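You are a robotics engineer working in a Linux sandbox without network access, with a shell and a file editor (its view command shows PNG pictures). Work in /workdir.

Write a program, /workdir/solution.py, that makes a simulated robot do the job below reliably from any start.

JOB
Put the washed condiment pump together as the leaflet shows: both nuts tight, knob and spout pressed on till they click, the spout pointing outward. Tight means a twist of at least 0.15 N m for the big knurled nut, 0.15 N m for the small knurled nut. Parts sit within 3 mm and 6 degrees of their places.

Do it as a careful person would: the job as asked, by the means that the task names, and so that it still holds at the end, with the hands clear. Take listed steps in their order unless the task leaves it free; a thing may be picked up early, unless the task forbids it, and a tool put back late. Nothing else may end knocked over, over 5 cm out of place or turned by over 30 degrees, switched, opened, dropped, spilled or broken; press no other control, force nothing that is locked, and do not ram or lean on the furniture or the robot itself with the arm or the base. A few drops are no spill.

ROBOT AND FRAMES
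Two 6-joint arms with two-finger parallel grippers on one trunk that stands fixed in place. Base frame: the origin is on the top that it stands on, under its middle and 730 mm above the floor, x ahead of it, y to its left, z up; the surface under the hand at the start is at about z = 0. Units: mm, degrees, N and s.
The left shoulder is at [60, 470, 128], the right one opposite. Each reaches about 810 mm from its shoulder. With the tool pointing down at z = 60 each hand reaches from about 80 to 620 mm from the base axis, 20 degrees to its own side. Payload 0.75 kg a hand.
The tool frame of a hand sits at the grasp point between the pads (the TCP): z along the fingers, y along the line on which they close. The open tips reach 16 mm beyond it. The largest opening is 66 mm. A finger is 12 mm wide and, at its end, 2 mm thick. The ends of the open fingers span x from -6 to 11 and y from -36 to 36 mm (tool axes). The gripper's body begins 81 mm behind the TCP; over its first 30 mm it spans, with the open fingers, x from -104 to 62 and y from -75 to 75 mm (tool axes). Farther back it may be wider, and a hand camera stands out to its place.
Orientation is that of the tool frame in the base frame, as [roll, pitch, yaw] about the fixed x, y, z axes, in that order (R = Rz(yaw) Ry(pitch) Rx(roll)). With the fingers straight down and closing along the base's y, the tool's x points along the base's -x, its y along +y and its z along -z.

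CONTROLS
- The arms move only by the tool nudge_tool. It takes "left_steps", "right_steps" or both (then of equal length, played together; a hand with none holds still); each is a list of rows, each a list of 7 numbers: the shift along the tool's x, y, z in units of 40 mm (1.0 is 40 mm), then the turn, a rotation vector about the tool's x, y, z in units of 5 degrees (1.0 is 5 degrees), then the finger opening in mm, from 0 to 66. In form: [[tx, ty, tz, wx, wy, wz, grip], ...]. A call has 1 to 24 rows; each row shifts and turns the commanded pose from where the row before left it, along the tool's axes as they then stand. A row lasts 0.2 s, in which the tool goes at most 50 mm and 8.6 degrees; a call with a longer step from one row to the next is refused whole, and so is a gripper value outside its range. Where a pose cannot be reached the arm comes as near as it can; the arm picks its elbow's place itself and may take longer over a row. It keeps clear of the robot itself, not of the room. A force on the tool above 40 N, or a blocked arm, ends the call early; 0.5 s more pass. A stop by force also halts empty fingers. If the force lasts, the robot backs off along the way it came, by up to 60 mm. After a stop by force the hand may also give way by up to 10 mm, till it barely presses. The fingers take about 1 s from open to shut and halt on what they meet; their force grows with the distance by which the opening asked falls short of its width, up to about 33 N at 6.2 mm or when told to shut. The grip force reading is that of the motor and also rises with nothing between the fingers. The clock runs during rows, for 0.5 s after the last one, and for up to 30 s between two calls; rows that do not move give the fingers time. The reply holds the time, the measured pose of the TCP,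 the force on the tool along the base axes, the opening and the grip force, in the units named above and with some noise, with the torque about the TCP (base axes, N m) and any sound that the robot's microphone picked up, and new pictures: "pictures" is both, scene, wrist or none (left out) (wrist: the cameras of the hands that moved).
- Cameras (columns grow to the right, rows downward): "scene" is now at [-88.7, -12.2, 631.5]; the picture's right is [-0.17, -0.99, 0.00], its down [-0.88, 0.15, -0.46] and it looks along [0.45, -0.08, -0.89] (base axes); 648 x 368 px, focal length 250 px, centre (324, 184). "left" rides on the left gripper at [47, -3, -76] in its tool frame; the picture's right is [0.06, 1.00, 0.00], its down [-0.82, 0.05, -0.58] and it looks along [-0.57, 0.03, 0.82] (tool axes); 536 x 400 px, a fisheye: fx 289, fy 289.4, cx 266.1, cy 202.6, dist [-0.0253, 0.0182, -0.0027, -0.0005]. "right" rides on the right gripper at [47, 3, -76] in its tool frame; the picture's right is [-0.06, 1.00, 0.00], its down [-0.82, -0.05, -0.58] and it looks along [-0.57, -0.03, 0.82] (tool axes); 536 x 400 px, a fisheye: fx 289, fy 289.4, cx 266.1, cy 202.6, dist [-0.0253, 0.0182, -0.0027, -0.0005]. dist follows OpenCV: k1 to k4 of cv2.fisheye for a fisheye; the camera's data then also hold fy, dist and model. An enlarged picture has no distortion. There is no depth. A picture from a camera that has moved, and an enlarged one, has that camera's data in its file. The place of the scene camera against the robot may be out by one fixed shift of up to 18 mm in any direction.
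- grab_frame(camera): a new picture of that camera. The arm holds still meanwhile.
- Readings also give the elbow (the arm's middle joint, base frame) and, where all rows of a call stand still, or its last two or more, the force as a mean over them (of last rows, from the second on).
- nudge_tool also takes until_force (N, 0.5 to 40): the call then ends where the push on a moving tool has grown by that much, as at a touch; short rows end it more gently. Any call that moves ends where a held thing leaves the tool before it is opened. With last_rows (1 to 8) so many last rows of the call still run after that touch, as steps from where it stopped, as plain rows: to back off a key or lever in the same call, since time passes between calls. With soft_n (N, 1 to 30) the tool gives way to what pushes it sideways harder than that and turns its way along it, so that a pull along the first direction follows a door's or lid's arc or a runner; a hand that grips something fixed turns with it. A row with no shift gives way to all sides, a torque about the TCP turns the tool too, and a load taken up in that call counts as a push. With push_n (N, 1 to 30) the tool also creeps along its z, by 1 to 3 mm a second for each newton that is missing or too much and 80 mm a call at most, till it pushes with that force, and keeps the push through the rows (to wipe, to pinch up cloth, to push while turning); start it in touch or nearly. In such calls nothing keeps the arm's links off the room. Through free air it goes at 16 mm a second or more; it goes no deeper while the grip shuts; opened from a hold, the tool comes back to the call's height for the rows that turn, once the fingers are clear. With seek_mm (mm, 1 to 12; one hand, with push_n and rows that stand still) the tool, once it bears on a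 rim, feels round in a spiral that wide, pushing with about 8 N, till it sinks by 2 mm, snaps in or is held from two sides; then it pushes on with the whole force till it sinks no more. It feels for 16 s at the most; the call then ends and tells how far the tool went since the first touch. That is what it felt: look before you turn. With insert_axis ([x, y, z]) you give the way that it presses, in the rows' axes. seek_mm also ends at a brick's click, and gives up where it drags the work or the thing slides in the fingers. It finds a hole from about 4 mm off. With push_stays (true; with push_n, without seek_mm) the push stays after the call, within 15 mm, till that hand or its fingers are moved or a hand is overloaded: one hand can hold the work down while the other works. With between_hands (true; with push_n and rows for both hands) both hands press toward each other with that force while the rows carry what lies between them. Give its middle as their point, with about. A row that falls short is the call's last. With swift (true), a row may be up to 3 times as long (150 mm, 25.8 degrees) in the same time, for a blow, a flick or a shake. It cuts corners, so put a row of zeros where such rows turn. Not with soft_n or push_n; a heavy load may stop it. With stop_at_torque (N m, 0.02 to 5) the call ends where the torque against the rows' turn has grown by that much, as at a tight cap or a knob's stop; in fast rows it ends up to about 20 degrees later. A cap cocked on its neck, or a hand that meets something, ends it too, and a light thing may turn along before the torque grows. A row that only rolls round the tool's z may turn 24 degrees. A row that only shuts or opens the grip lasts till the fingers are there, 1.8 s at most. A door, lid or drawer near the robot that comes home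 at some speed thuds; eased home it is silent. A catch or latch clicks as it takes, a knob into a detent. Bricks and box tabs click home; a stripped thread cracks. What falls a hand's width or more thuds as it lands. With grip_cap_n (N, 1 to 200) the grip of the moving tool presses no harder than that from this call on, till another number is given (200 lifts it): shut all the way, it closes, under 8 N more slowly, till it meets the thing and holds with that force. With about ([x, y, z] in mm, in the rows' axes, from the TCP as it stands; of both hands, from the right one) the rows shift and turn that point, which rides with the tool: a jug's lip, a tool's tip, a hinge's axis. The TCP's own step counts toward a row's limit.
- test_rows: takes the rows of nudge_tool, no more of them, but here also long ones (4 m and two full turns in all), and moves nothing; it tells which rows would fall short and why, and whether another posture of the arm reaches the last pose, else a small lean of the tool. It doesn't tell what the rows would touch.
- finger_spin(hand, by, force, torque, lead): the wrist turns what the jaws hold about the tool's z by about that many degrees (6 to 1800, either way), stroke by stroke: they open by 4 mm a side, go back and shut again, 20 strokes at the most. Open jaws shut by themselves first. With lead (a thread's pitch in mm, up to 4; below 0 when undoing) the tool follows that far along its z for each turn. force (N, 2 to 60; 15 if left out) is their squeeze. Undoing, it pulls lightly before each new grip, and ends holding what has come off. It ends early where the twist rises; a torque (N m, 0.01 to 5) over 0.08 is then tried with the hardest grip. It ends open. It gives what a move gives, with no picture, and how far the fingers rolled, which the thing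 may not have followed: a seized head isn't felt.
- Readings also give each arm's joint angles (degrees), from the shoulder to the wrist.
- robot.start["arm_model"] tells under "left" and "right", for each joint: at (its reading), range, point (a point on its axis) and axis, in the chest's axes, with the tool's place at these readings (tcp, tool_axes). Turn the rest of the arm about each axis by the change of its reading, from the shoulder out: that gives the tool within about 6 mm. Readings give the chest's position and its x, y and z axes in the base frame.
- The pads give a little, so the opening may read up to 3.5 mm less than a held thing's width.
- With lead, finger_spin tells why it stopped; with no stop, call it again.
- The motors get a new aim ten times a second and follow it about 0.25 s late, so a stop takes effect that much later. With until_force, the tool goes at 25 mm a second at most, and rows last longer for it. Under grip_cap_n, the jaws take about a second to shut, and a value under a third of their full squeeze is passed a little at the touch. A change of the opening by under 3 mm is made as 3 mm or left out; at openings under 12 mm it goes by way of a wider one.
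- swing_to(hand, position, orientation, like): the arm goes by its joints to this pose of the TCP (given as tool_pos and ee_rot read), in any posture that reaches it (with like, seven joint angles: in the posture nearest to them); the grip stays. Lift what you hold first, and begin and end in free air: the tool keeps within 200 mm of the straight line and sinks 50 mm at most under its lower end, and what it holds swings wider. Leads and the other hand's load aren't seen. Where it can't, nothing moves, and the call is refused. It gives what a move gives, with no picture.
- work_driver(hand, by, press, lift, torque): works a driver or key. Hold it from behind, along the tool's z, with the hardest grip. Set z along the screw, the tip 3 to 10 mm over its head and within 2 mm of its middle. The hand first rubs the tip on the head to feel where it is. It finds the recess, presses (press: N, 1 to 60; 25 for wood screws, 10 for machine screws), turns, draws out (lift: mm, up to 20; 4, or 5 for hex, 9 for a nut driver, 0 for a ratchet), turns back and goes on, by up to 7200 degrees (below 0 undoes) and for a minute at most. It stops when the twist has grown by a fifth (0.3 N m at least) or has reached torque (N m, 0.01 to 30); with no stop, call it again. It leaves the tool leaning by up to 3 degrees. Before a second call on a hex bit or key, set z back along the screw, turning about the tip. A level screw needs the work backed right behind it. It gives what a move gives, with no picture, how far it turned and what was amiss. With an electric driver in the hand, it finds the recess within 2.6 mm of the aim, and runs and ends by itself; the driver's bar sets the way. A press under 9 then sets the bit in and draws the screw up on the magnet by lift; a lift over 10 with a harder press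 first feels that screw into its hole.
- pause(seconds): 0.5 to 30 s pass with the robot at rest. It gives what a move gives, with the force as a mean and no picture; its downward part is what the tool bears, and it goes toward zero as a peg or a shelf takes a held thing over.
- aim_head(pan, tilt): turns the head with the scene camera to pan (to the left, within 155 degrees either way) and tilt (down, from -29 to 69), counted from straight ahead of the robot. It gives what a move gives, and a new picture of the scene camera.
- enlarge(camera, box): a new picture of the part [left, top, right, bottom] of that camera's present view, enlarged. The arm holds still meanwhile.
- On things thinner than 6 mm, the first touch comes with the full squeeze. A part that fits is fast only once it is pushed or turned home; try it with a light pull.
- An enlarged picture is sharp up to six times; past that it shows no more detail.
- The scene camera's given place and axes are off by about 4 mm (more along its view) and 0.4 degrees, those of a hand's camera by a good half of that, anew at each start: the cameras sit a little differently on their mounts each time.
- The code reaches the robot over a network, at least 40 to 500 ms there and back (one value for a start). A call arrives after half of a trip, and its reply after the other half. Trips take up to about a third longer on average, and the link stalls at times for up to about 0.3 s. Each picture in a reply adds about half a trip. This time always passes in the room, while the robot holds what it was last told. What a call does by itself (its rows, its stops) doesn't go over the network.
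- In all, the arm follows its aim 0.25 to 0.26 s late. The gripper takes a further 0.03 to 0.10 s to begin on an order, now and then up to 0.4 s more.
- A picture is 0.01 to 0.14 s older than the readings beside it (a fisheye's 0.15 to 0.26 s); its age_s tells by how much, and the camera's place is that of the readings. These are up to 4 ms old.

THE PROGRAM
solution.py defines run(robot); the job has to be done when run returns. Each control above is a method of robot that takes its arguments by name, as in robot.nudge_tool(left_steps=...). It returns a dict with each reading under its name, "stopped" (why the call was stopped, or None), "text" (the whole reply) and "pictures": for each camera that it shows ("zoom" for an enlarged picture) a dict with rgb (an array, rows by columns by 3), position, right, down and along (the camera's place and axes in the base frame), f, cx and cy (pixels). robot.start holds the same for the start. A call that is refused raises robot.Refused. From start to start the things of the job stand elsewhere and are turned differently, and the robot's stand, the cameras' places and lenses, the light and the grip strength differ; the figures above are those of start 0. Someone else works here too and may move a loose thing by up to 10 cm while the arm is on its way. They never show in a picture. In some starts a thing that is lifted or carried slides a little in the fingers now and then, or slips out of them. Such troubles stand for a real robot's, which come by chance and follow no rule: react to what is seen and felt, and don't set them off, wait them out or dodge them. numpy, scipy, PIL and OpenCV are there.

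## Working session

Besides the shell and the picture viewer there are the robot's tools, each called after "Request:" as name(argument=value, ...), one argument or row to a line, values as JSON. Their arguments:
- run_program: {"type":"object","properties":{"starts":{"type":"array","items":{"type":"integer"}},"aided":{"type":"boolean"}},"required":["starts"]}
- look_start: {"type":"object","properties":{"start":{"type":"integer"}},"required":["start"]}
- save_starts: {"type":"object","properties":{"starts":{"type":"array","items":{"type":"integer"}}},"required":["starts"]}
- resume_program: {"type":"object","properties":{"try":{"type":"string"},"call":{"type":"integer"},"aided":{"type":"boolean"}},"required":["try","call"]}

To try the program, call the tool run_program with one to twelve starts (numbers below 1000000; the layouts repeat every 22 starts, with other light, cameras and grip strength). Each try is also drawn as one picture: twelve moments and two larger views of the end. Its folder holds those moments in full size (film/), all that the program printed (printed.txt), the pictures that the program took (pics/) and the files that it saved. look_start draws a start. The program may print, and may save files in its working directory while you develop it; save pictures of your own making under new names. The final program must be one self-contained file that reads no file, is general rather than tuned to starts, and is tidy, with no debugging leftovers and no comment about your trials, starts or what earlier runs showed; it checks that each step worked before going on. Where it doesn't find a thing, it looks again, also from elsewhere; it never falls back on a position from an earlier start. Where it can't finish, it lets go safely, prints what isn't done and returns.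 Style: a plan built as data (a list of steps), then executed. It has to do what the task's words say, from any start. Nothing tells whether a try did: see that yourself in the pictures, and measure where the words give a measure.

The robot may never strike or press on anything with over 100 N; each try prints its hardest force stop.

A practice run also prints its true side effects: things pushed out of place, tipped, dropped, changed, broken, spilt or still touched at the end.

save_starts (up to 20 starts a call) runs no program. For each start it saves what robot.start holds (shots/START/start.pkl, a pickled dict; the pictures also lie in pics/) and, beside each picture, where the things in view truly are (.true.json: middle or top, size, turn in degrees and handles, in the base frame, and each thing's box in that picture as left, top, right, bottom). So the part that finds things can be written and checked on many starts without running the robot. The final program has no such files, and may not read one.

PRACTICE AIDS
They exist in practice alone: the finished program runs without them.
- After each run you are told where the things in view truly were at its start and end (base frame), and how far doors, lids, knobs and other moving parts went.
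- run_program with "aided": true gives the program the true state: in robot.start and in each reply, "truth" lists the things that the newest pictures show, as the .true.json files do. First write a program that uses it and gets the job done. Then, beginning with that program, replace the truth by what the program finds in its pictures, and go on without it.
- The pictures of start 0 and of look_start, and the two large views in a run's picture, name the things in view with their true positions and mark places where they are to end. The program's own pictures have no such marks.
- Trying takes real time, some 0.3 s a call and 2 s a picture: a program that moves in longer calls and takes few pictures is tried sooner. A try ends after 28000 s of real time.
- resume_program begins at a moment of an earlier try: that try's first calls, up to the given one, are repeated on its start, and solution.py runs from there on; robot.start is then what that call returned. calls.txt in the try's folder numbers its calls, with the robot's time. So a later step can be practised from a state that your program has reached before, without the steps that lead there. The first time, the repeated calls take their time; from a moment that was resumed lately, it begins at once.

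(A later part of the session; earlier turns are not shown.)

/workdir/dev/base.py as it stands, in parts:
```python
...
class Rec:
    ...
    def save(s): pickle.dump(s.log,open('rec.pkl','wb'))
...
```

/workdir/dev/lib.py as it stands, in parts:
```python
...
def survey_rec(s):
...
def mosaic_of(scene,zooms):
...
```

```bash
cd /workdir; cat src/30_vision.py src/40_chain.py src/45_parts.py
```

```text
# ---------------------------------------------------------------------------
# Pictures, and fitting shapes to their edges.
# ---------------------------------------------------------------------------

Fit = namedtuple("Fit", "move share count information")


class View:
    """A picture with its lens and its camera's pose."""

    def __init__(self, picture, T=None):
        self.image = cv2.GaussianBlur(picture["rgb"].astype(np.float32), (0, 0), 0.8)
        self.size = vec(*self.image.shape[1::-1])
        self.focal = vec(picture["f"], picture.get("fy", picture["f"]))
        self.centre = vec(picture["cx"], picture["cy"]) - 0.5
        self.dist = picture.get("dist")
        axes = np.c_[picture["right"], picture["down"], picture["along"]]
        self.told = frame(picture["position"], Rotation.from_matrix(axes).as_matrix())
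        self.T = self.told if T is None else T
        self.fields = {}

    @property
    def eye(self):
        return self.T[:3, 3]

    def project(self, points):
        p = (np.atleast_2d(points) - self.eye) @ self.T[:3, :3]
        if self.dist is None:
            return p[:, :2] / np.maximum(p[:, 2:], 1e-3) * self.focal + self.centre
        r = np.maximum(norm(p[:, :2], axis=1), 1e-9)
        theta = np.arctan2(r, p[:, 2])
        bent = theta * np.polyval([*self.dist[::-1], 1], np.minimum(theta, 1.3) ** 2)
        return p[:, :2] * (bent / r)[:, None] * self.focal + self.centre

    def rays(self, pixels):
        p = (np.atleast_2d(pixels) - self.centre) / self.focal
        if self.dist is not None:
            bent = theta = np.maximum(norm(p, axis=1), 1e-9)
            for _ in range(4):
                theta = bent / np.polyval([*self.dist[::-1], 1], theta ** 2)
            p = p * (np.tan(theta) / bent)[:, None]
        return unit(np.c_[p, np.ones(len(p))]) @ self.T[:3, :3].T

    def on_level(self, pixels, z):
        d = self.rays(pixels)
        return self.eye + d * ((z - self.eye[2]) / np.minimum(d[:, 2], -1e-3))[:, None]

    def scale(self, point):
        """Pixels per mm at a point."""
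        return self.focal[0] / norm(point - self.eye)

    def inside(self, pixels, margin=3):
        return ((pixels >= margin) & (pixels <= self.size - 1 - margin)).all(1)

    def sample(self, pixels, image=None):
        grid = np.atleast_3d(pixels).astype(np.float32) if pixels.ndim > 2 else pixels[None].astype(np.float32)
        values = cv2.remap(self.image if image is None else image, grid, None, cv2.INTER_LINEAR,
                           borderMode=cv2.BORDER_REPLICATE)
        return values if pixels.ndim > 2 else values[0]

    def outline(self, things, hiders=(), spacing=4.0):
        """Visible edge points of the things: in space, in the picture, and their normals there."""
        pieces = []
        for thing in things:
            points, tangents = thing.edges(self.eye, spacing / self.scale(thing.T[:3, 3]))
            seen = self.inside(self.project(points))
            for other in things:
                if other is not thing:
                    seen &= ~other.hides(points, self.eye)
            for other in hiders:
                seen &= ~other.hides(points, self.eye, 1.0)
            pieces.append((points[seen], tangents[seen]))
        points, tangents = joined(pieces)
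        pixels = self.project(points)
        along = self.project(points + 0.1 * tangents) - pixels
        return points, pixels, unit(along)[:, ::-1] * (1, -1)

    def seek_edges(self, pixels, normals, reach):
        """For each point the way along its normal to the likeliest edge, and that edge's weight."""
        k = np.arange(-reach - 1.5, reach + 1.6, 0.5)
        line = pixels[:, None] + k[None, :, None] * normals[:, None]
        aside = (normals[:, ::-1] * (1.5, -1.5))[:, None]
        strips = [self.sample(line + s * aside) for s in (-1, 0, 1)]
        profile = sum(strips) / 3
        slope = norm(profile[:, 4:] - profile[:, :-4], axis=2) / 2
        sideways = norm(strips[2] - strips[0], axis=2)[:, 3:-3] / 3
        before, here, after = slope[:, :-2], slope[:, 1:-1], slope[:, 2:]
        strength = here / (here + 8.0) * ((here > before) & (here >= after) & (here > 2 * sideways) & (here > 2))
        k = k[3:-3]
        best = np.argmax(strength * np.exp(-0.5 * (k / reach) ** 2), axis=1)
        pick = np.arange(len(pixels)), best
        curve = np.minimum(before[pick] - 2 * here[pick] + after[pick], -1e-6)
        return k[best] + 0.25 * (before[pick] - after[pick]) / curve, strength[pick]

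    def field(self, blur):
        """Edge direction (doubled angle) times strength, spread by a blur."""
        if not self.fields:
            gx, gy = (cv2.Sobel(self.image, cv2.CV_32F, *d, scale=1 / 8) for d in ((1, 0), (0, 1)))
            a, b = (gx * gx - gy * gy).sum(2), 2 * (gx * gy).sum(2)
            power = np.hypot(a, b) + 1e-6
            slope, half = np.sqrt(power), np.arctan2(b, a) / 2
            here = np.dstack(np.meshgrid(np.arange(self.size[0]), np.arange(self.size[1])))
            step = np.dstack([np.cos(half), np.sin(half)])
            crest = (slope >= self.sample(here + step, slope)) & (slope > self.sample(here - step, slope))
            weight = crest * power / (power + 36.0) * (slope > 2.5)
            self.fields[0] = (np.dstack([a, b]) * (weight / power)[..., None]).astype(np.float32)
        if blur not in self.fields:
            wide = cv2.GaussianBlur(self.fields[0], (0, 0), blur) * (2.5 * blur)
            self.fields[blur] = wide / np.maximum(norm(wide, axis=2, keepdims=True), 1)
        return self.fields[blur]

    def slide(self, pixels, normals, reach, blur=1.5):
        """How well an outline lies on edges for each shift within reach: (scores, shifts)."""
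        field, stride = self.field(blur), max(1, int(blur))
        reach = int(reach / stride + 1) * stride
        spots = np.round(pixels).astype(int)
        low, high = spots.min(0) - reach, spots.max(0) + reach + 1
        patch = np.zeros((*(high - low)[::-1], 2), np.float32)
        a, b = np.maximum(low, 0), np.minimum(high, self.size.astype(int))
        patch[a[1] - low[1]:b[1] - low[1], a[0] - low[0]:b[0] - low[0]] = field[a[1]:b[1], a[0]:b[0]]
        doubled = np.c_[normals[:, 0] ** 2 - normals[:, 1] ** 2, 2 * normals.prod(1)].astype(np.float32)
        k = np.arange(-reach, reach + 1, stride)
        total = np.zeros((len(k), len(k), 2), np.float32)
        for (u, v), d in zip(spots - low - reach, doubled):
            total += patch[v:v + 2 * reach + 1:stride, u:u + 2 * reach + 1:stride] * d
        return total.sum(2) / len(spots), np.dstack(np.meshgrid(k, k))

    def best_shift(self, things, reach, hiders=(), blur=1.5):
        """The shift in the picture that lays the things' outline best on edges, and its score."""
        _, pixels, normals = self.outline(things, hiders, 5.0)
        if len(pixels) < 8:
            return np.zeros(2), 0.0
        scores, shifts = self.slide(pixels, normals, reach, blur)
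        best = np.unravel_index(np.argmax(scores), scores.shape)
        return shifts[best].astype(float), float(scores[best])


def fit(things, views, pivot, doubt, start=None, hiders=(), reaches=(6, 4, 3, 2, 1.5, 1.5)):
    """The common motion of the things that lays their edges on those in the views.

    doubt is the covariance, before looking, of the shift and of the turn round the pivot."""
    prior = np.linalg.inv(doubt)
    x = np.zeros(6) if start is None else np.array(start, float)
    result = Fit(motion(x, pivot), 0.0, 0, np.zeros((6, 6)))
    for reach in reaches:
        move = motion(x, pivot)
        moved = [thing.at(move @ thing.T) for thing in things]
        rows = []
        for view in views:
            points, pixels, normals = view.outline(moved, hiders)
            if len(points):
                slopes = np.stack([((view.project(points + 0.01 * e) - pixels) * normals).sum(1) * 100
                                   for e in (X, Y, Z)], axis=1)
                turning = np.radians(np.cross(points - pivot - x[:3], slopes))
                rows.append((np.c_[slopes, turning], *view.seek_edges(pixels, normals, reach)))
        if not rows:
            return result
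        J, gap, strength = (np.concatenate(column) for column in zip(*rows))
        step = np.zeros(6)
        trust = min(1.0, 60 / len(gap)) / 0.3 ** 2
        for _ in range(6):
            weight = trust * strength / (1 + ((gap - J @ step) / (0.25 * reach + 0.1)) ** 2) ** 1.5
            information = J.T @ (J * weight[:, None])
            step = np.linalg.solve(information + prior, J.T @ (weight * gap) - prior @ x)
        x = np.r_[x[:3] + step[:3], rotvec_of(turn(step[3:]) @ turn(x[3:]))]
        share = np.mean((strength > 0) & (np.abs(gap - J @ step) < 1.0))
        result = Fit(motion(x, pivot), float(share), len(gap), information)
    return result


# ---------------------------------------------------------------------------
# Kinematics of an arm: waist, shoulder, elbow, forearm roll, wrist, wrist roll.
# ---------------------------------------------------------------------------

JOINTS = [0, 1, 3, 4, 5, 6]
JOINT_AXES = np.array([Z, Y, Y, Z, Y, Z])
DOWN = np.diag([-1.0, 1.0, -1.0])


def hinge(axis, degrees):
    c, s = np.cos(np.radians(degrees)), np.sin(np.radians(degrees))
    return np.array([[c, -s, 0], [s, c, 0], [0, 0, 1]] if axis[2] else [[c, 0, s], [0, 1, 0], [-s, 0, c]])


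class Chain:
    def __init__(self, model, chest):
        at, axes, points = (np.array(model[key], float)[JOINTS] for key in ("at", "axis", "point"))
        shoulder, elbow, wrist = points[[1, 2, 4]]
        self.signs = np.ones(6)
        R = np.eye(3)
        for j, axis in enumerate(JOINT_AXES):
            self.signs[j] = np.sign(axes[j] @ R @ axis)
            R = R @ hinge(axis, self.signs[j] * at[j])
            if j == 1:
                upper = R.T @ (elbow - shoulder) * (1, 0, 1)
        self.shoulder = shoulder + chest[2] * Z
        self.links = np.array([0 * Z, upper, 0 * Z, norm(wrist - elbow) * Z, 0 * Z, norm(model["tcp"] - wrist) * Z])
        self.low, self.high = np.sort(np.array(model["range"])[JOINTS] * self.signs[:, None]).T

    def skeleton(self, q):
        """The joints' places and axes, and the tool's pose."""
        p, R, places, axes = self.shoulder, np.eye(3), [], []
        for axis, angle, link in zip(JOINT_AXES, q, self.links):
            R = R @ hinge(axis, angle)
            places.append(p)
            axes.append(R @ axis)
            p = p + R @ link
        return np.array(places), np.array(axes), frame(p, R)

    def pose(self, q):
        return self.skeleton(q)[2]

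    def jacobian(self, q):
        places, axes, T = self.skeleton(q)
        return np.vstack([np.radians(np.cross(axes, T[:3, 3] - places)).T, axes.T])

    def postures(self, T):
        """The joint angles that reach a pose with the elbow up: one set for each side of the wrist."""
        w = T[:3, 3] - T[:3, :3] @ self.links[5] - self.shoulder
        a, b, c = norm(self.links[1]), self.links[3, 2], norm(w)
        if not abs(a - b) + 20 < c < a + b - 2:
            return []
        lean = np.degrees(np.arctan2(np.hypot(*w[:2]), w[2]))
        upper = lean - np.degrees(np.arccos((a * a + c * c - b * b) / (2 * a * c)))
        fore = lean + np.degrees(np.arccos((b * b + c * c - a * a) / (2 * b * c)))
        shoulder = upper - angle_between(self.links[1], Z)
        R = (hinge(Z, bearing(w)) @ hinge(Y, fore)).T @ T[:3, :3]
        roll, bend, spin = bearing(R[:, 2]), angle_between(R[:, 2], Z), bearing(R[2] * (-1, 1, 1))
        arm = bearing(w), shoulder, fore - shoulder
        return [vec(*arm, roll, bend, spin), vec(*arm, wrap(roll + 180), -bend, wrap(spin + 180))]

    def room(self, q):
        """Degrees left to the nearest joint limit."""
        return np.minimum(q - self.low, self.high - q).min()
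# ---------------------------------------------------------------------------
# The pump's parts and what stands round them. A part's origin is the middle of
# its foot as it sits in the pump; the spout and the riser point along x.
# ---------------------------------------------------------------------------

BARREL, RISER = vec(-33, 0, 0), vec(37, 0, 0)


def fillet(radius, height, size, top):
    """The profile of a rounded rim."""
    angles = np.radians((90, 60, 30, 0) if top else (0, 30, 60, 90))
    return [(radius - size + size * np.sin(a), height + (-size if top else size) * (1 - np.cos(a))) for a in angles]


def coil():
    turns = np.arange(9 * 12 + 1) / 12
    height = np.interp(turns, (0, 0.87, 8.13, 9), (1.5, 2.6, 55.4, 56.5))
    return Wire(np.c_[13 * np.cos(2 * np.pi * turns), 13 * np.sin(2 * np.pi * turns), height], 1.1)


def spout_shapes():
    path = [(13.5, 0, 27.4), (44.5, 0, 31.3), (53.5, 0, 27.6), (63.6, 0, 15.2)]
    cap = Lathe([(14.5, 0), *fillet(14.5, 36, 2.5, True)], rings=[(11.3, 0, -1)])
    return [cap] + [pipe(a, b, 5.4, rims=(False, b is path[-1])) for a, b in zip(path, path[1:])]


def rests(*ways):
    """Rotations in which a thing may lie: each way is (spin, pitch, step between yaws)."""
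    return [turn(Z * yaw) @ turn(Y * pitch) @ turn(Z * spin)
            for spin, pitch, step in ways for yaw in range(0, 360, step)]


STANDING, INVERTED, LYING = (0, 0, 360), (0, 180, 360), (0, 90, 20)
Kind = namedtuple("Kind", "thing tone rests")


def kind(name, shapes, tone, ways):
    return name, Kind(Thing(name, shapes), tone, rests(*ways))


COLLAR = [drum(12, 0, 15, rings=[(6.3, 15, 1), (6.3, 0, -1)])]
KINDS = dict([
    kind("body", [Slab(oblong(134.4, 74.5, 18), 0, 17.8),
                  drum(20.9, 17.8, 85, place=frame(BARREL)),
                  drum(18, 85, 107, rings=[(15.3, 107, 1)], place=frame(BARREL)),
                  drum(13.9, 17.8, 85, place=frame(RISER)),
                  drum(11, 85, 128, rings=[(7.6, 128, 1)], place=frame(RISER))], None, [(0, 0, 10)]),
    kind("cover plate", [Slab(oblong(148, 58), 0, 8, holes=[(BARREL[0], 0, 18.9), (RISER[0], 0, 11.8)])],
         "black", [(0, 0, 6)]),
    kind("inlet ball", [Ball(9.5)], "white", [STANDING]),
    kind("outlet ball", [Ball(7)], "red", [STANDING]),
    kind("first collar", COLLAR, "yellow", [STANDING, (0, 26, 45), (0, 90, 30)]),
    kind("second collar", COLLAR, "yellow", [STANDING, (0, 26, 45), (0, 90, 30)]),
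    kind("knob", [Lathe(fillet(18.8, 12.2, 2.7, False) + fillet(18.8, 26, 2.7, True)),
                  drum(10.8, 0, 12.2, rings=[(6.1, 0, -1)], rims=(True, False))],
         "black", [STANDING, INVERTED, LYING, (0, 22, 60), (0, 55, 30)]),
    kind("big nut", [drum(23.5, 0, 21, rings=[(6.3, 21, 1), (18.4, 0, -1)])],
         None, [STANDING, INVERTED, (0, 13, 60), (0, 90, 30)]),
    kind("small nut", [drum(16.5, 0, 14, rings=[(11.4, 14, 1), (11.4, 0, -1)])],
         None, [STANDING, (0, 18, 60), (0, 90, 30)]),
    kind("plunger", [Lathe([(14, 0), (14.9, 1), (14.9, 16.3)], rings=[(14.9, 6, 0), (14.9, 9.6, 0)]),
                     Lathe([(5.9, 16.3), (5.9, 96.5), (4.9, 97.5)])], "white", [STANDING, (0, 96.3, 10)]),
    kind("spout", spout_shapes(), None, [(0, 0, 15), (0, 178, 12), (82, 90, 12), (-82, 90, 12)]),
    kind("spring", [coil()], None, [(0, 0, 45)] + [(spin, 90, 15) for spin in (0, 90, 180, 270)]),
    kind("peg board", [Slab(oblong(169, 219), 0, 8),
                       drum(10.3, 8, 32.5, place=frame((-40, 75.3, 0))),
                       drum(9.3, 8, 25, place=frame((-45, 0.3, 0))),
                       drum(20.1, 8, 19.7, rings=[(15.9, 19.7, 1)], place=frame((40, 5.4, 0))),
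                       drum(11, 8, 10.5, rings=[(7, 10.5, 1)], place=frame((-45, -70, 0))),
                       drum(8.8, 8, 10, rings=[(5, 10, 1)], place=frame((40, -70, 0)))], "blue", [(0, 0, 3)]),
    kind("drying board", [Slab(oblong(189, 229), 0, 8)]
         + [Slab(np.array(oblong(8, 68)) + (x, 74), 8, 20) for x in (-60, 60)], "blue", [(0, 0, 3)]),
    kind("leaflet", [Slab(np.array(oblong(280, 420)) - (140, 0), -3, 0)], "white", [(0, 110, 3)]),
])
BOARDS = ("peg board", "drying board")
PARTS = [name for name in KINDS if name not in (*BOARDS, "leaflet")]

TRUNK = Thing("trunk", [drum(52, 0, 30), pipe((0, 0, 30), (-150, 0, 560), 30, rims=(False, False))])
ARM_BASE = [Slab([111 * heading(22.5 + 45 * k)[:2] for k in range(8)], 0, 20), drum(72, 20, 150)]
```

```bash
cd /workdir; cat dev/base.py dev/lib.py dev/models.py dev/arm0.py dev/mont.py; cat solution.py; cat dev/t15.py; ls shots runs
```

```text
import numpy as np, pickle, time
from scipy.spatial.transform import Rotation as Rot
def rpy(a): return Rot.from_euler('xyz',a,degrees=True).as_matrix()
def rv(v): return Rot.from_rotvec(np.radians(v)).as_matrix()
def logr(R): return np.degrees(Rot.from_matrix(R).as_rotvec())
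DOWN=np.diag([-1.,1,-1])
class Rec:
    def __init__(s,robot):
        s.r=robot; s.last=robot.start; s.log=[('start',{},robot.start)]; s.f=open('log.txt','w'); s.grip={h:min(66,robot.start[h+'_width']) for h in('left','right')}
    def call(s,name,**k):
        t=time.time()
        r=getattr(s.r,name)(**k); s.log.append((name,k,r))
        if 'time_s' in r and 'right_tool_pos' in r: s.last=r
        return r
    def p(s,*a): print(*a,file=s.f,flush=True)
    def save(s): pickle.dump(s.log,open('rec.pkl','wb'))
    def pose(s,h): return np.array(s.last[h+'_tool_pos']),rpy(s.last[h+'_ee_rot'])
    def rows(s,h,p,R,grip=None,step=30,ang=6,hold=0):
        p0,R0=s.pose(h)
        if grip is not None: s.grip[h]=grip
        w=logr(R0.T@R); d=np.array(p)-p0
        n=int(max(1,np.ceil(np.linalg.norm(d)/step),np.ceil(np.linalg.norm(w)/ang)))
        rows=[]
        for i in range(n):
            Ri=R0@rv(w*i/n)
            rows.append([*(Ri.T@d/n/40),*(w/n/5),s.grip[h]])
        rows+=[[0,0,0,0,0,0,s.grip[h]]]*hold
        return [[float(x) for x in r] for r in rows]
    def move(s,h,p,R,grip=None,step=30,ang=6,hold=0,**k):
        rows=s.rows(h,p,R,grip,step,ang,hold)
        while rows:
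            r=s.call('nudge_tool',**{h+'_steps':rows[:24]},**k); rows=rows[24:]
        return r
    def err(s,h,p,R):
        p0,R0=s.pose(h); return np.round(p0-p,1),np.round(logr(R0@R.T),1)
import glob, pickle, json, sys, os, time
for _f in sorted(glob.glob('/workdir/src/[0-9]*.py')):
    exec(compile(open(_f).read(), _f, 'exec'), globals())
from PIL import Image
sys.path.insert(0,'/workdir/dev')
from mont import mont
np.set_printoptions(precision=2,suppress=True,linewidth=170)
def draw(view, things, hiders=(), up=1, crop=None, color=(255,0,255), spacing=4.0, base=None):
    im=np.clip(view.image,0,255).astype(np.uint8) if base is None else base
    _,px,_=view.outline(things,hiders,spacing)
    o=np.zeros(2)
    if crop is not None and len(px):
        lo=np.maximum(px.min(0)-crop,0).astype(int); hi=(px.max(0)+crop).astype(int)
        im=im[lo[1]:hi[1],lo[0]:hi[0]]; o=lo
    im=cv2.resize(im,None,fx=up,fy=up,interpolation=cv2.INTER_CUBIC)
    for p in px:
        q=((p-o+0.5)*up-0.5)*16
        cv2.circle(im,(int(q[0]),int(q[1])),14,color,-1,cv2.LINE_AA,4)
    return im
def survey_rec(s):
    d=glob.glob(f'/workdir/runs/00[78]_start{s}')[0]
    L=pickle.load(open(d+'/rec.pkl','rb'))
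    truth={}
    for n,k,r in L:
        for o in r.get('truth',[]) or []: truth[(o['name'],tuple(o['centre']))]=o
    scene=[r for n,k,r in L if n=='aim_head'][0]['pictures']['scene']
    zooms=[r['pictures']['zoom'] for n,k,r in L if n=='enlarge']
    return scene,zooms,list(truth.values())
def mosaic_of(scene,zooms):
    tiles=[]
    for z in zooms[:9]:
        k=z['f']/scene['f']; u=int(round(scene['cx']-z['cx']/k)); v=int(round(scene['cy']-z['cy']/k))
        ref=scene['rgb'][v:v+92,u:u+162].astype(np.float32); small=cv2.resize(z['rgb'],(162,92),interpolation=cv2.INTER_AREA).astype(np.float32)
        ok=(ref.max(2)<240)&(ref.min(2)>30)
        g=np.median(ref[ok]/np.maximum(small[ok],1),axis=0)
        tiles.append(np.clip(z['rgb']*g,0,255).astype(np.uint8))
    M=np.vstack([np.hstack(tiles[3*i:3*i+3]) for i in range(3)])
    return dict(zooms[0],rgb=M)
from lib import *
P0=dict(cr=12,ch=15,cb=6.3, Nr=23.5,Nh=21,Nb=6.2, nr=16.5,nh=14,nb=11.6, 
  bL=136,bW=76,bH=16,bC=18, bx=-35,br=21,bh=84,tr=18.5,th=104,tb=15.8, rx=35,rr=14,rh=84,ur=11,uh=128,ub=7.6,
  pL=148,pW=58,pH=8,px=-35,pb=19.5,qx=35,qb=11.8,
  gr=15,gh=14,gc=1.0,o0=5.5,o1=8.5,sr=5.5,sh=98,sc=1.0,
  kr=19,k0=12,kh=26,kf=3.5,ks=11,
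  cR=14.5,cH=36,cB=11.6,cF=1.0,tz=27,tR=5,t1=48,t2x=65,t2z=14)
def knobhead(p):
    f=p['kf']; pr=[]
    for a in (0,30,60,90): pr.append((p['kr']-f+f*np.sin(np.radians(a)),p['k0']+f-f*np.cos(np.radians(a))))
    for a in (90,60,30,0): pr.append((p['kr']-f+f*np.sin(np.radians(a)),p['kh']-f+f*np.cos(np.radians(a))))
    return Lathe(pr)
def build(name,p):
    if name=='inlet ball': return [Ball(9.5)]
    if name=='outlet ball': return [Ball(7.0)]
    if name=='portion collar': return [drum(p['cr'],0,p['ch'],rings=[(p['cb'],p['ch'],1),(p['cb'],0,-1)])]
    if name=='big knurled nut': return [drum(p['Nr'],0,p['Nh'],rings=[(p['Nb'],p['Nh'],1)])]
    if name=='small knurled nut': return [drum(p['nr'],0,p['nh'],rings=[(p['nb'],p['nh'],1)])]
    if name=='pump body':
        B=frame((p['bx'],0,0)); R=frame((p['rx'],0,0))
        return [Slab(oblong(p['bL'],p['bW'],p['bC']),0,p['bH']),
          drum(p['br'],p['bH'],p['bh'],place=B), drum(p['tr'],p['bh'],p['th'],rings=[(p['tb'],p['th'],1)],place=B),
          drum(p['rr'],p['bH'],p['rh'],place=R), drum(p['ur'],p['rh'],p['uh'],rings=[(p['ub'],p['uh'],1)],place=R)]
    if name=='cover plate': return [Slab(oblong(p['pL'],p['pW']),0,p['pH'],holes=[(p['px'],0,p['pb']),(p['qx'],0,p['qb'])])]
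    if name=='plunger':
        return [drum(p['gr'],p['gc'],p['gh'],rings=[(p['gr'],p['o0'],0),(p['gr'],p['o1'],0)]),
          Lathe([(p['sr'],p['gh']),(p['sr'],p['sh']-p['sc']),(p['sr']-p['sc'],p['sh'])])]
    if name=='plunger knob': return [knobhead(p),drum(p['ks'],0,p['k0'],rims=(True,False))]
    if name=='pump spout':
        return [drum(p['cR'],0,p['cH'],rings=[(p['cB'],0,-1)]),pipe((p['cR'],0,p['tz']),(p['t1'],0,p['tz']),p['tR'],rims=(False,False)),pipe((p['t1'],0,p['tz']),(p['t2x'],0,p['t2z']),p['tR'],rims=(False,True))]
def true_thing(o,p):
    sh=build(o['name'],p)
    if sh is None or o['tilt']!=0: return None
    c=np.array(o['centre']); z=o['foot_top_z'][0]
    return Thing(o['name'],sh,frame((c[0],c[1],z),turn(Z*o['yaw'])))
from scipy.spatial import cKDTree
def fit_dims(builder,keys,p,items,rounds=5,reaches=(6,4,3,2,1.5,1.5,1.5),verbose=True):
    """items: list of dict(views,T,doubt,hiders). Schur-reduced GN on the dims."""
    p=dict(p)
    for it in range(rounds):
        reach=reaches[min(it,len(reaches)-1)]
        H=np.eye(len(keys))*0.05; g=np.zeros(len(keys)); shares=[]
        sh=builder(p); alt=[builder(dict(p,**{k:p[k]+0.2})) for k in keys]
        for I in items:
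            t=Thing('x',sh,I['T'])
            F=fit([t],I['views'],I['T'][:3,3],I['doubt'],hiders=I.get('hiders',()),reaches=(reach+1,reach))
            t=t.at(F.move@t.T); I['T']=t.T; shares.append(F.share); I['share']=F.share
            JJ=[];GG=[];WW=[]
            for V in I['views']:
                P,px,n=V.outline([t],I.get('hiders',()))
                if len(P)<5: continue
                gap,w=V.seek_edges(px,n,reach)
                sl=np.stack([((V.project(P+0.01*e)-px)*n).sum(1)*100 for e in (X,Y,Z)],1)
                Jp=np.c_[sl,np.radians(np.cross(P-t.T[:3,3],sl))]
                cols=[]
                for a in alt:
                    P2,px2,n2=V.outline([Thing('x',a,t.T)],(),1.0)
                    d,i=cKDTree(np.c_[P2]).query(P)
                    c=((px2[i]-px)*n2[i]).sum(1)*np.sign((n2[i]*n).sum(1))/0.2
                    cols.append(np.where((np.abs((n2[i]*n).sum(1))>0.95)&(np.abs(c)<3*V.scale(P[0])),c,0))
                JJ.append(np.c_[Jp,np.array(cols).T]);GG.append(gap);WW.append(w/(1+(gap/(0.3*reach))**2)**1.5)
            if not JJ: continue
            J=np.vstack(JJ);gap=np.concatenate(GG);w=np.concatenate(WW)
            A=J.T@(J*w[:,None]);b=J.T@(w*gap); A[:6,:6]+=np.linalg.inv(I['doubt'])*0.5
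            K=A[6:,:6]@np.linalg.inv(A[:6,:6])
            H+=A[6:,6:]-K@A[:6,6:]; g+=b[6:]-K@b[:6]
        d=np.linalg.solve(H,g)
        for k,v in zip(keys,d): p[k]+=float(np.clip(v,-3,3))
    if verbose: print({k:round(p[k],2) for k in keys},'share',np.round(np.mean(shares),2),len(shares))
    return p
def views_of(s):
    scene,zooms,truth=survey_rec(s); T=pickle.load(open('/workdir/dev/camT.pkl','rb'))[s]
    return View(mosaic_of(scene,zooms),T),[View(z,T) for z in zooms[9:]],truth
P1=dict(P0,cr=12,cb=6.3,ch=15,Nr=23.5,Nb=6.3,Nh=21,nr=16.5,nb=11.4,nh=14,pL=148,pW=58,pH=8,px=-33,pb=18.9,qx=37,qb=11.8,
 gr=14.9,gh=16.3,o0=6,o1=9.6,sr=5.9,sh=97.5,kr=18.8,k0=12.2,kf=2.7,ks=10.8,bL=134.4,bW=74.5,bH=17.8,bC=18,bx=-33,br=20.9,bh=85,tr=18,th=107,tb=15.3,rx=37,rr=13.9,rh=85,ur=11,uh=128,ub=7.6)
def world_of(s):
    M,Zs,truth=views_of(s); W=[]
    for o in truth:
        t=true_thing(o,P1)
        if t is None: continue
        F=fit([t],[M],t.T[:3,3],spread(1,1,.05,.01,.01,1),reaches=(3,2,1.5)); W.append(t.at(F.move@t.T))
    return W
def localise(V,W,rolls=(-6,-3,0,3,6),reach=50):
    T0=V.T.copy(); best=None
    for r in rolls:
        V.T=T0@frame(R=turn(Z*r))
        sh,sc=V.best_shift(W,reach,blur=3)
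        if best is None or sc>best[0]:
            a,b=V.rays([V.centre,V.centre+sh]); best=(sc,about(V.eye,turn_onto(b,a))@V.T)
    V.T=T0; move=T0@inverse(best[1])
    x=np.r_[apply(move,V.eye)-V.eye,rotvec_of(move[:3,:3])]
    F=fit(W,[V],V.eye,spread(20,20,20,6,6,6),start=x,reaches=(12,10,8,6,4,3,2,1.5,1.5,1.5))
    V.T=inverse(F.move)@T0
    return F,best[0]
def toolT(r,h): return frame(r[h+'_tool_pos'],Rotation.from_euler('xyz',r[h+'_ee_rot'],degrees=True).as_matrix())
from lib import *
from base import Rec
def toolT(r,h): return frame(r[h+'_tool_pos'],Rotation.from_euler('xyz',r[h+'_ee_rot'],degrees=True).as_matrix())
class A0:
    def __init__(s,R,h):
        s.R=R; s.h=h; st=R.r.start; s.C=Chain(st['arm_model'][h],st['chest position']); s.cmd=toolT(st,h); s.grip=min(66,st[h+'_width']); s.qc=s.q()
    def q(s):
        r=s.R.last; q=np.array(r[s.h+'_joint angles'])[JOINTS]*s.C.signs
        J=s.C.jacobian(q); w=1/vec(.07,.07,.07,.05,.05,.05); d=difference(toolT(r,s.h),s.C.pose(q))
        A=J*w[:,None]
        return q+np.linalg.solve(A.T@A+np.eye(6)/.05**2,A.T@(d*w))
    def rows(s,qs):
        rows=[]
        for q in qs:
            N=s.C.pose(q); d=inverse(s.cmd)@N; s.cmd=N; s.qc=q
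            rows.append([*map(float,d[:3,3]/40),*map(float,rotvec_of(d[:3,:3])/5),float(s.grip)])
        return rows
    def play(s,qs,**k):
        rows=s.rows(qs)
        while rows:
            r=s.R.call('nudge_tool',**{s.h+'_steps':rows[:24]},**k); rows=rows[24:]
        return r
    def path(s,q,mm=25,deg=5):
        q0=s.qc; P=[s.C.pose(q0+(q-q0)*t) for t in np.linspace(0,1,11)]
        D=np.array([difference(a,b) for a,b in zip(P,P[1:])])
        n=int(np.ceil(max(norm(D[:,:3],axis=1).max()*10/mm,norm(D[:,3:],axis=1).max()*10/deg,1e-3)))
        return [q0+(q-q0)*(i+1)/n for i in range(n)]
    def ik(s,T): return min(s.C.postures(T),key=lambda q:np.abs(q-s.qc).sum())
    def go(s,T,**k): return s.play(s.path(s.ik(T)),**k)
    def tau(s,key=None):
        r=s.R.last; J=s.C.jacobian(s.q())
        return np.degrees(J[:3].T@np.array(r[s.h+(key or '_ft_force')]))/1000+J[3:].T@np.array(r[s.h+'_moment'])
import sys
from PIL import Image
def mont(files,out,cols=3,w=536,h=400):
    rows=(len(files)+cols-1)//cols
    W=Image.new('RGB',(cols*w,rows*h))
    from PIL import ImageDraw
    for k,f in enumerate(files):
        im=Image.open(f).convert('RGB') if isinstance(f,str) else Image.fromarray(f)
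        s=min(w/im.width,h/im.height)
        im=im.resize((int(im.width*s),int(im.height*s)),Image.LANCZOS)
        if isinstance(f,str): ImageDraw.Draw(im).text((3,3),f.split('/')[-1],fill=(255,0,255))
        W.paste(im,((k%cols)*w,(k//cols)*h))
    W.save(out)
if __name__=='__main__':
    mont(sys.argv[3:],sys.argv[1],int(sys.argv[2]))
import sys; sys.path.insert(0,'/workdir/dev')
from arm0 import *
def run(robot):
    R=Rec(robot); A=A0(R,'right')
    r=R.call('aim_head',pan=-8,tilt=62); V=View(r['pictures']['scene'])
    def zoom(P,w=162,h=92):
        u,v=V.project(P)[0]
        u=int(np.clip(u-w/2,0,648-w)); v=int(np.clip(v-h/2,0,368-h))
        return R.call('enlarge',camera='scene',box=[u,v,u+w,v+h])
    p=vec(190,-100,300); los=unit(p-V.eye)
    zt=unit(np.cross(los,Z))*-1; up=unit(np.cross(los,zt))
    print(los,zt,up)
    for xt in (los,up,-los,-up):
        T=frame(p+zt*80,np.c_[xt,np.cross(zt,xt),zt])
        print(A.C.postures(T))
        A.go(T); zoom(apply(T,(0,0,-80)),324,184); zoom(apply(T,(0,0,-35)),162,92)
        if xt is los:
            A.grip=0; A.play([A.qc]); zoom(apply(T,(0,0,-35)),162,92); A.grip=66; A.play([A.qc])
    A.go(frame((220,-120,250),DOWN))
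    for g in (66,47,30,12,0):
        A.grip=g; A.play([A.qc]); R.call('pause',seconds=0.5); R.call('enlarge',camera='right',box=[116,50,416,350])
    R.save()
from models import *
D={s:views_of(s) for s in range(20)}
b=lambda p:[drum(p['r'],0,p['h'],rims=(False,True))]
items=[dict(views=[D[s][0]],T=frame(),doubt=spread(.3,.3,.05,.01,.01,.01),hiders=[Thing('p',TRUNK.shapes[1:])]) for s in D]
for h in (15,30):
    for I in items: I['T']=frame()
    fit_dims(b,['r','h'],dict(r=51,h=h),items,rounds=6,reaches=(4,3,2,1.5)); print(np.array([I['T'][:3,3] for I in items]).T)
ims=[draw(D[0][0],[TRUNK],crop=20,up=2)]
t=KINDS['leaflet'].thing
for s,c,yaw in((0,(608,-170),-90),(5,(592,-71),-89)):
    R=turn(Z*(yaw+90)); t=t.at(frame(vec(*c,0)-R@vec(96,0,0),R@turn(Y*110))); V=D[s][0]
    F=fit([t],[V],t.T[:3,3],spread(5,5,1,1,5,2),reaches=(20,15,10,6,4,3,2)); t=t.moved(F.move); print(F.share,t.T[:3,3],Rotation.from_matrix(t.T[:3,:3]).as_euler('ZYZ',degrees=True))
    ims.append(draw(V,[t],crop=30))
mont(ims,'../pics/a.png',3,620,420)
runs:
002_start0
003_start1
003_start18
003_start2
004_start0
005_start0
006_start0
006_start2
006_start4
007_start0
007_start1
007_start2
007_start3
007_start4
007_start5
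007_start6
007_start7
007_start8
007_start9
008_start10
008_start11
008_start12
008_start13
008_start14
008_start15
008_start16
008_start17
008_start18
008_start19
009_start0
010_start0
011_start0
012_start0
012_start5
013_start0
013_start5
014_start0

shots:
0
1
10
11
12
13
14
15
16
17
18
19
2
3
4
5
6
7
8
9
```

View /workdir/start0/pics/000_scene.png

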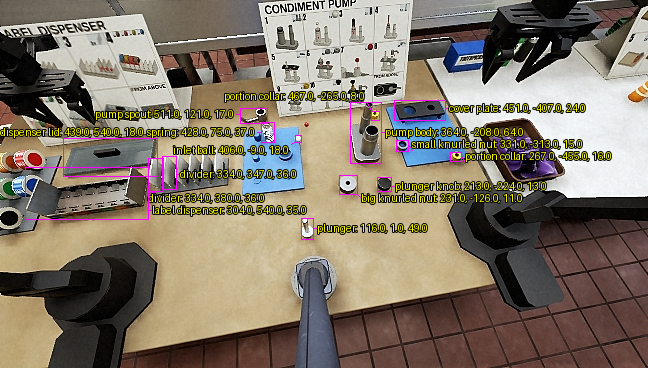

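```bash
cd /workdir/dev; cat > t16.py <<'E'
from models import *
scene,zooms,truth=survey_rec(0)
for o in truth: print(o)
M=mosaic_of(scene,zooms); print(M['rgb'].shape,M['f'],M['cx'],M['cy'])
Image.fromarray(M['rgb']).save('../pics/a.png')
E
python t16.py; ls ../runs/014_start0 ../runs/014_start0/pics | head -40
```

```text
{'name': 'pump body', 'centre': [364.0, -208.0, 64.0], 'size': [136.0, 76.0, 128.0], 'yaw': -5.0, 'tilt': 0, 'foot_top_z': [0.0, 128.0]}
{'name': 'inlet ball', 'centre': [406.0, -9.0, 18.0], 'size': [19.0, 19.0, 19.0], 'yaw': 36.0, 'tilt': 0, 'foot_top_z': [8.0, 27.0]}
{'name': 'outlet ball', 'centre': [464.0, -43.0, 7.0], 'size': [14.0, 14.0, 14.0], 'yaw': -135.0, 'tilt': 0, 'foot_top_z': [0.0, 14.0]}
{'name': 'spring', 'centre': [428.0, 75.0, 37.0], 'size': [28.0, 28.0, 58.0], 'yaw': -17.0, 'tilt': 0, 'foot_top_z': [8.0, 66.0]}
{'name': 'plunger', 'centre': [116.0, 1.0, 49.0], 'size': [30.0, 30.0, 98.0], 'yaw': -24.0, 'tilt': 0, 'foot_top_z': [0.0, 98.0]}
{'name': 'cover plate', 'centre': [451.0, -407.0, 24.0], 'size': [148.0, 58.0, 8.0], 'yaw': -91.0, 'tilt': 0, 'foot_top_z': [20.0, 28.0]}
{'name': 'portion collar', 'centre': [267.0, -455.0, 16.0], 'size': [24.0, 24.0, 15.0], 'yaw': 30.0, 'tilt': 0, 'foot_top_z': [8.0, 23.0]}
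{'name': 'portion collar', 'centre': [467.0, -265.0, 8.0], 'size': [24.0, 24.0, 15.0], 'yaw': 19.0, 'tilt': 0, 'foot_top_z': [0.0, 15.0]}
{'name': 'big knurled nut', 'centre': [231.0, -126.0, 11.0], 'size': [47.0, 47.0, 21.0], 'yaw': -151.0, 'tilt': 0, 'foot_top_z': [0.0, 21.0]}
{'name': 'small knurled nut', 'centre': [331.0, -313.0, 15.0], 'size': [33.0, 33.0, 14.0], 'yaw': -177.0, 'tilt': 0, 'foot_top_z': [8.0, 22.0]}
{'name': 'plunger knob', 'centre': [213.0, -224.0, 13.0], 'size': [38.0, 38.0, 26.0], 'yaw': 66.0, 'tilt': 0, 'foot_top_z': [0.0, 26.0]}
{'name': 'pump spout', 'centre': [511.0, 121.0, 17.0], 'size': [83.0, 29.0, 40.0], 'yaw': 95.0, 'tilt': 178, 'foot_top_z': [-4.0, 39.0]}
{'name': 'divider', 'centre': [334.0, 380.0, 36.0], 'size': [3.0, 75.0, 60.0], 'yaw': -90.0, 'tilt': 0, 'foot_top_z': [6.0, 66.0]}
{'name': 'dispenser lid', 'centre': [439.0, 540.0, 18.0], 'size': [237.0, 92.0, 36.0], 'yaw': -90.0, 'tilt': 0, 'foot_top_z': [0.0, 36.0]}
{'name': 'divider', 'centre': [334.0, 347.0, 36.0], 'size': [3.0, 75.0, 60.0], 'yaw': -90.0, 'tilt': 0, 'foot_top_z': [6.0, 66.0]}
{'name': 'label dispenser', 'centre': [304.0, 540.0, 35.0], 'size': [229.0, 84.0, 70.0], 'yaw': -90.0, 'tilt': 0, 'foot_top_z': [0.0, 70.0]}
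{'name': 'drying board', 'centre': [377.0, -406.0, 10.0], 'size': [190.0, 230.0, 20.0], 'yaw': -91.0, 'tilt': 0, 'foot_top_z': [0.0, 20.0]}
(1104, 1944, 3) 998.5 856.0 576.0
../runs/014_start0:
calls.txt
film
film.png
log.txt
pics
printed.txt
rec.pkl
solution.py

../runs/014_start0/pics:
000_left.json
000_left.png
000_right.json
000_right.png
000_scene.json
000_scene.png
001_scene.json
001_scene.png
005_zoom.json
005_zoom.png
006_zoom.json
006_zoom.png
008_zoom.json
008_zoom.png
012_zoom.json
012_zoom.png
013_zoom.json
013_zoom.png
019_zoom.json
019_zoom.png
020_zoom.json
020_zoom.png
023_zoom.json
023_zoom.png
024_zoom.json
024_zoom.png
029_zoom.json
029_zoom.png
032_zoom.json
```

View /workdir/pics/a.png

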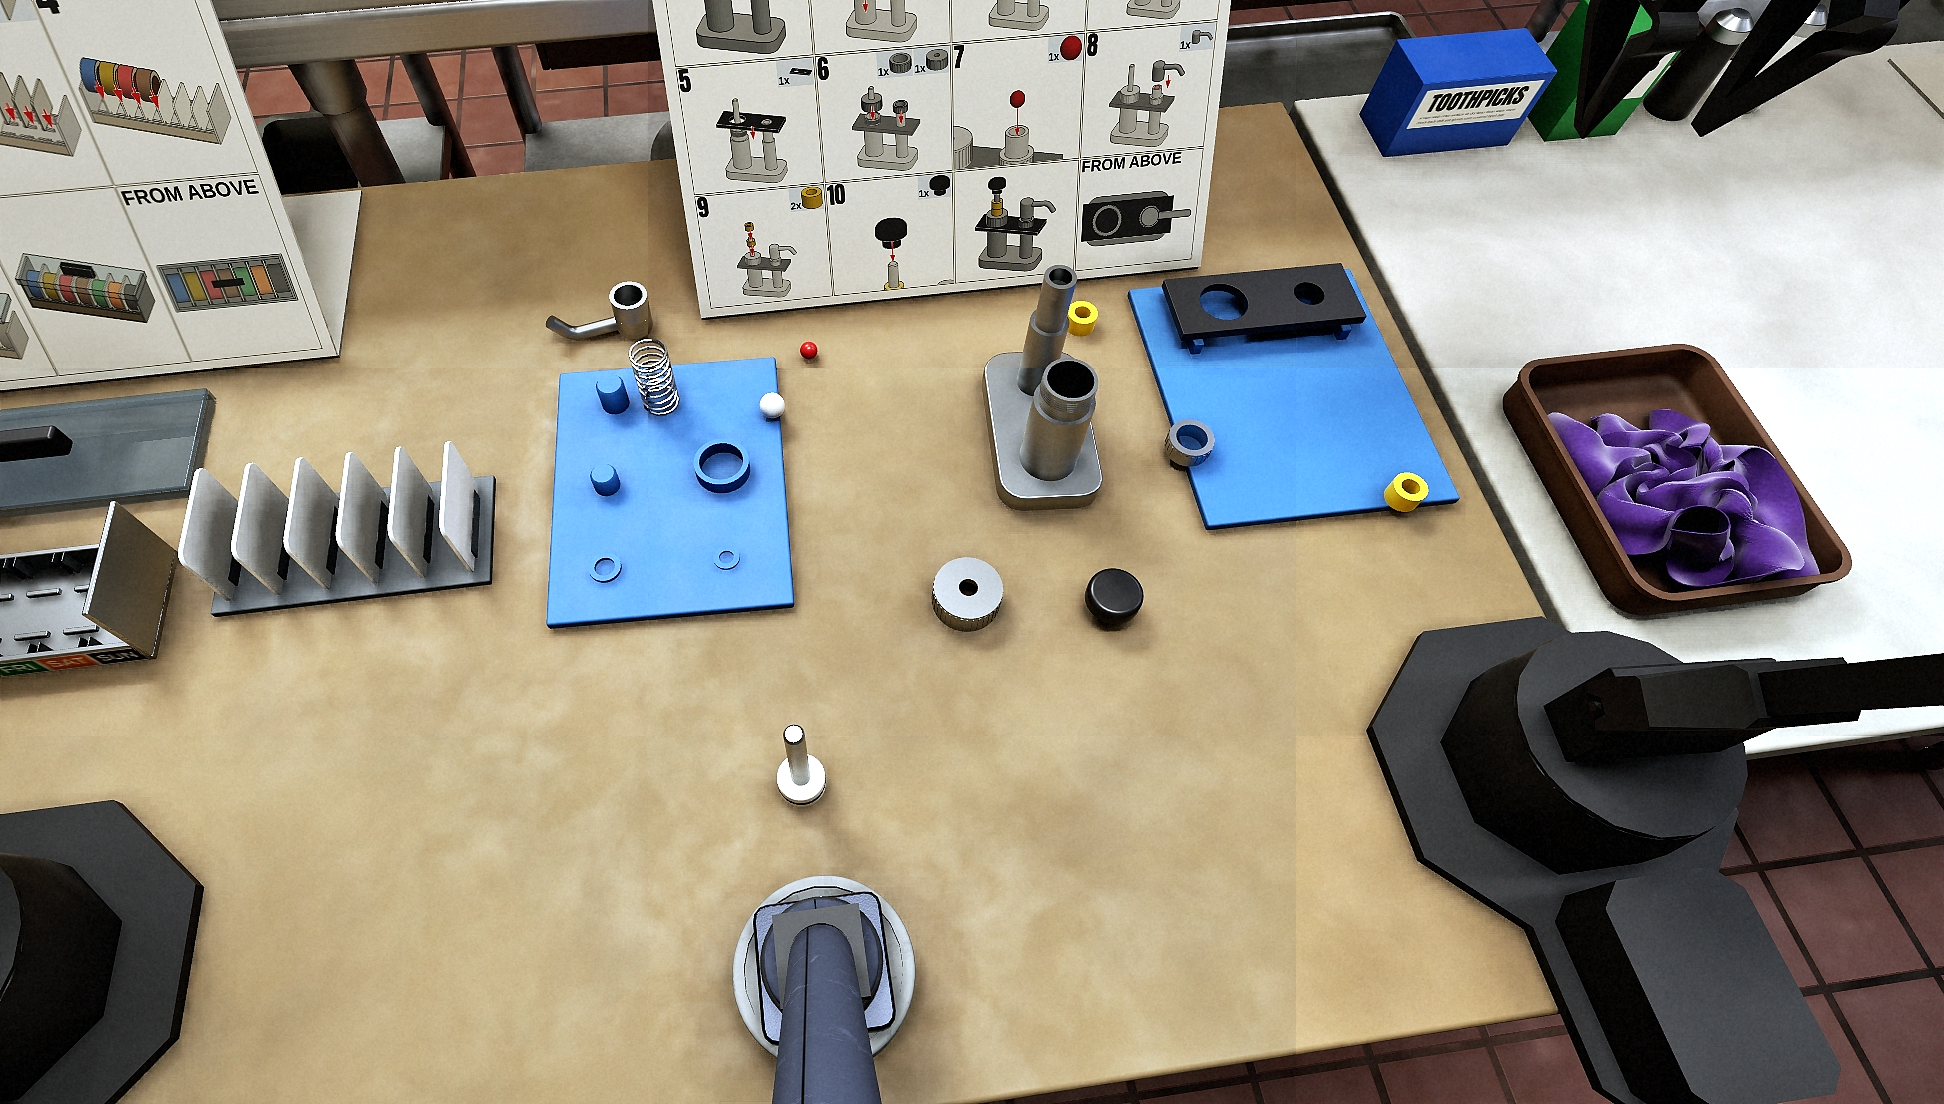

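```bash
cd /workdir/dev; for r in 009_start0 010_start0 011_start0 012_start0 013_start0; do echo == $r; cat ../runs/$r/solution.py | head -40; done; python - <<'E'
import pickle
L=pickle.load(open('/workdir/runs/013_start0/rec.pkl','rb'))
print(L[5][0],L[5][1]); print(L[5][2]['text'])
E
```

```text
== 009_start0
import sys; sys.path.insert(0,'/workdir/dev')
from base import *
def run(robot):
    R=Rec(robot); h='right'
    R.move(h,[300,-200,260],DOWN)
    def st(tag):
        r=R.last; R.p(tag,r[h+'_tool_pos'],r[h+'_ee_rot'],r[h+'_ft_force'],r[h+'_moment'],r[h+'_joint angles'],r['time_s'])
    def rows(L,**k):
        R.call('nudge_tool',right_steps=[[-x/40,y/40,-z/40,0,0,0,66] for x,y,z in L],**k)
    st('at')
    for i in range(2): rows([(0,0,0)]); st('zero')
    R.call('pause',seconds=3); st('pause')
    for ax in range(3):
        e=np.eye(3)[ax]
        for sgn in (1,-1):
            for i in range(12):
                rows([tuple(e*sgn*1.0)]); st('step %d %d'%(ax,sgn))
    R.save()
== 010_start0
import sys; sys.path.insert(0,'/workdir/dev')
from arm0 import *
def run(robot):
    R=Rec(robot); A=A0(R,'right'); rng=np.random.default_rng(0); t0=time.time()
    def st(tag,q=None):
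        q=A.qc if q is None else q
        R.p('%-8s'%tag,A.q()-q,difference(A.C.pose(A.q()),A.C.pose(q))[:3],A.tau(),R.last['time_s'],round(time.time()-t0,1))
    base=frame((330,-200,260),DOWN)
    A.go(base); q0=A.qc
    for k in range(2):
      for sg in (1,-1):
        d=sg*vec(1,1,-1 if k else 1,1,1,1)*4
        A.play(A.path(q0+d)); A.play(A.path(q0)); st('move')
        for t in (2,4,8,16): R.call('pause',seconds=t); st('pause%d'%t)
    for amp,n,rep in((0.8,12,2),(0.8,24,1),(0.6,12,2),(1.2,12,2)):
        for i in range(4):
            A.play(A.path(q0+rng.normal(size=6)*4)); A.play(A.path(q0))
            qs=[q0+amp*(1-(j+1)/n)*(-1)**j*np.ones(6)*vec(1,1,-1,1,1,1) for j in range(n) for _ in range(rep)]
            A.play(qs); st('d%.1f/%d'%(amp,n))
    R.save()
== 011_start0
import sys; sys.path.insert(0,'/workdir/dev')
from arm0 import *
def run(robot):
    R=Rec(robot); A=A0(R,'right'); rng=np.random.default_rng(0); t0=time.time()
    def st(tag,q=None):
        q=A.qc if q is None else q
        R.p('%-8s'%tag,A.q()-q,difference(A.C.pose(A.q()),A.C.pose(q))[:3],R.last['right_ft_force'],R.last['time_s'])
    base=frame((330,-200,260),DOWN)
    A.go(base); q0=A.qc
    def oneshot(d):
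        p=A.path(q0+d); A.play(p+[p[-1]]+p[-2::-1]+[q0])
    for d in (vec(4,4,4,4,4,4),vec(4,4,-4,4,4,4),-vec(4,4,4,4,4,4),-vec(4,4,-4,4,4,4)):
        for i in range(3): oneshot(d); st('one')
    d=vec(4,4,4,4,4,4)
    for i in range(4): A.play(A.path(q0+d)); A.play(A.path(q0)); st('two')
    for i in range(2): oneshot(d); st('one')
    for sg in (1,-1,1):
        A.play(A.path(q0+sg*d))
        r=R.call('swing_to',hand='right',position=[330,-200,260],orientation=[180,0,180]); A.cmd=base; A.qc=q0; st('swing')
        oneshot(d); st('one')
    R.p(r['text'][:300])
    R.save()
== 012_start0
import sys; sys.path.insert(0,'/workdir/dev')
from arm0 import *
def run(robot):
    R=Rec(robot); A=A0(R,'right'); out=[]
    for p in ((330,-200,200),(450,-150,200)):
        base=frame(p,DOWN)
        A.go(frame((p[0],p[1],280),DOWN)); A.go(base); q0=A.qc; q=q0
        for sg,n in ((-1,12),(1,18),(-1,18),(1,12)):
            for i in range(n):
                q=q+sg*0.15*vec(1,1,-1,1,1,1); A.play([q]); out.append(np.r_[q-q0,A.q()-q0,R.last['right_ft_force'],R.last['time_s']])
    np.save('loop.npy',out)
== 013_start0
import sys; sys.path.insert(0,'/workdir/dev')
from arm0 import *
def run(robot):
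    R=Rec(robot); A=A0(R,'right'); out=[]
    for p in ((330,-200,200),(450,-170,200)):
        base=frame(p,DOWN)
        A.go(base); q0=A.qc; q=q0
        for sg,n in ((-1,12),(1,18),(-1,18),(1,12)):
            for i in range(n):
                q=q+sg*0.15*vec(1,1,-1,1,1,1); A.play([q]); out.append(np.r_[q-q0,A.q()-q0,R.last['right_ft_force'],R.last['time_s']])
    np.save('loop.npy',out)Traceback (most recent call last):
  File "<stdin>", line 2, in <module>
FileNotFoundError: [Errno 2] No such file or directory: '/workdir/runs/013_start0/rec.pkl'
```

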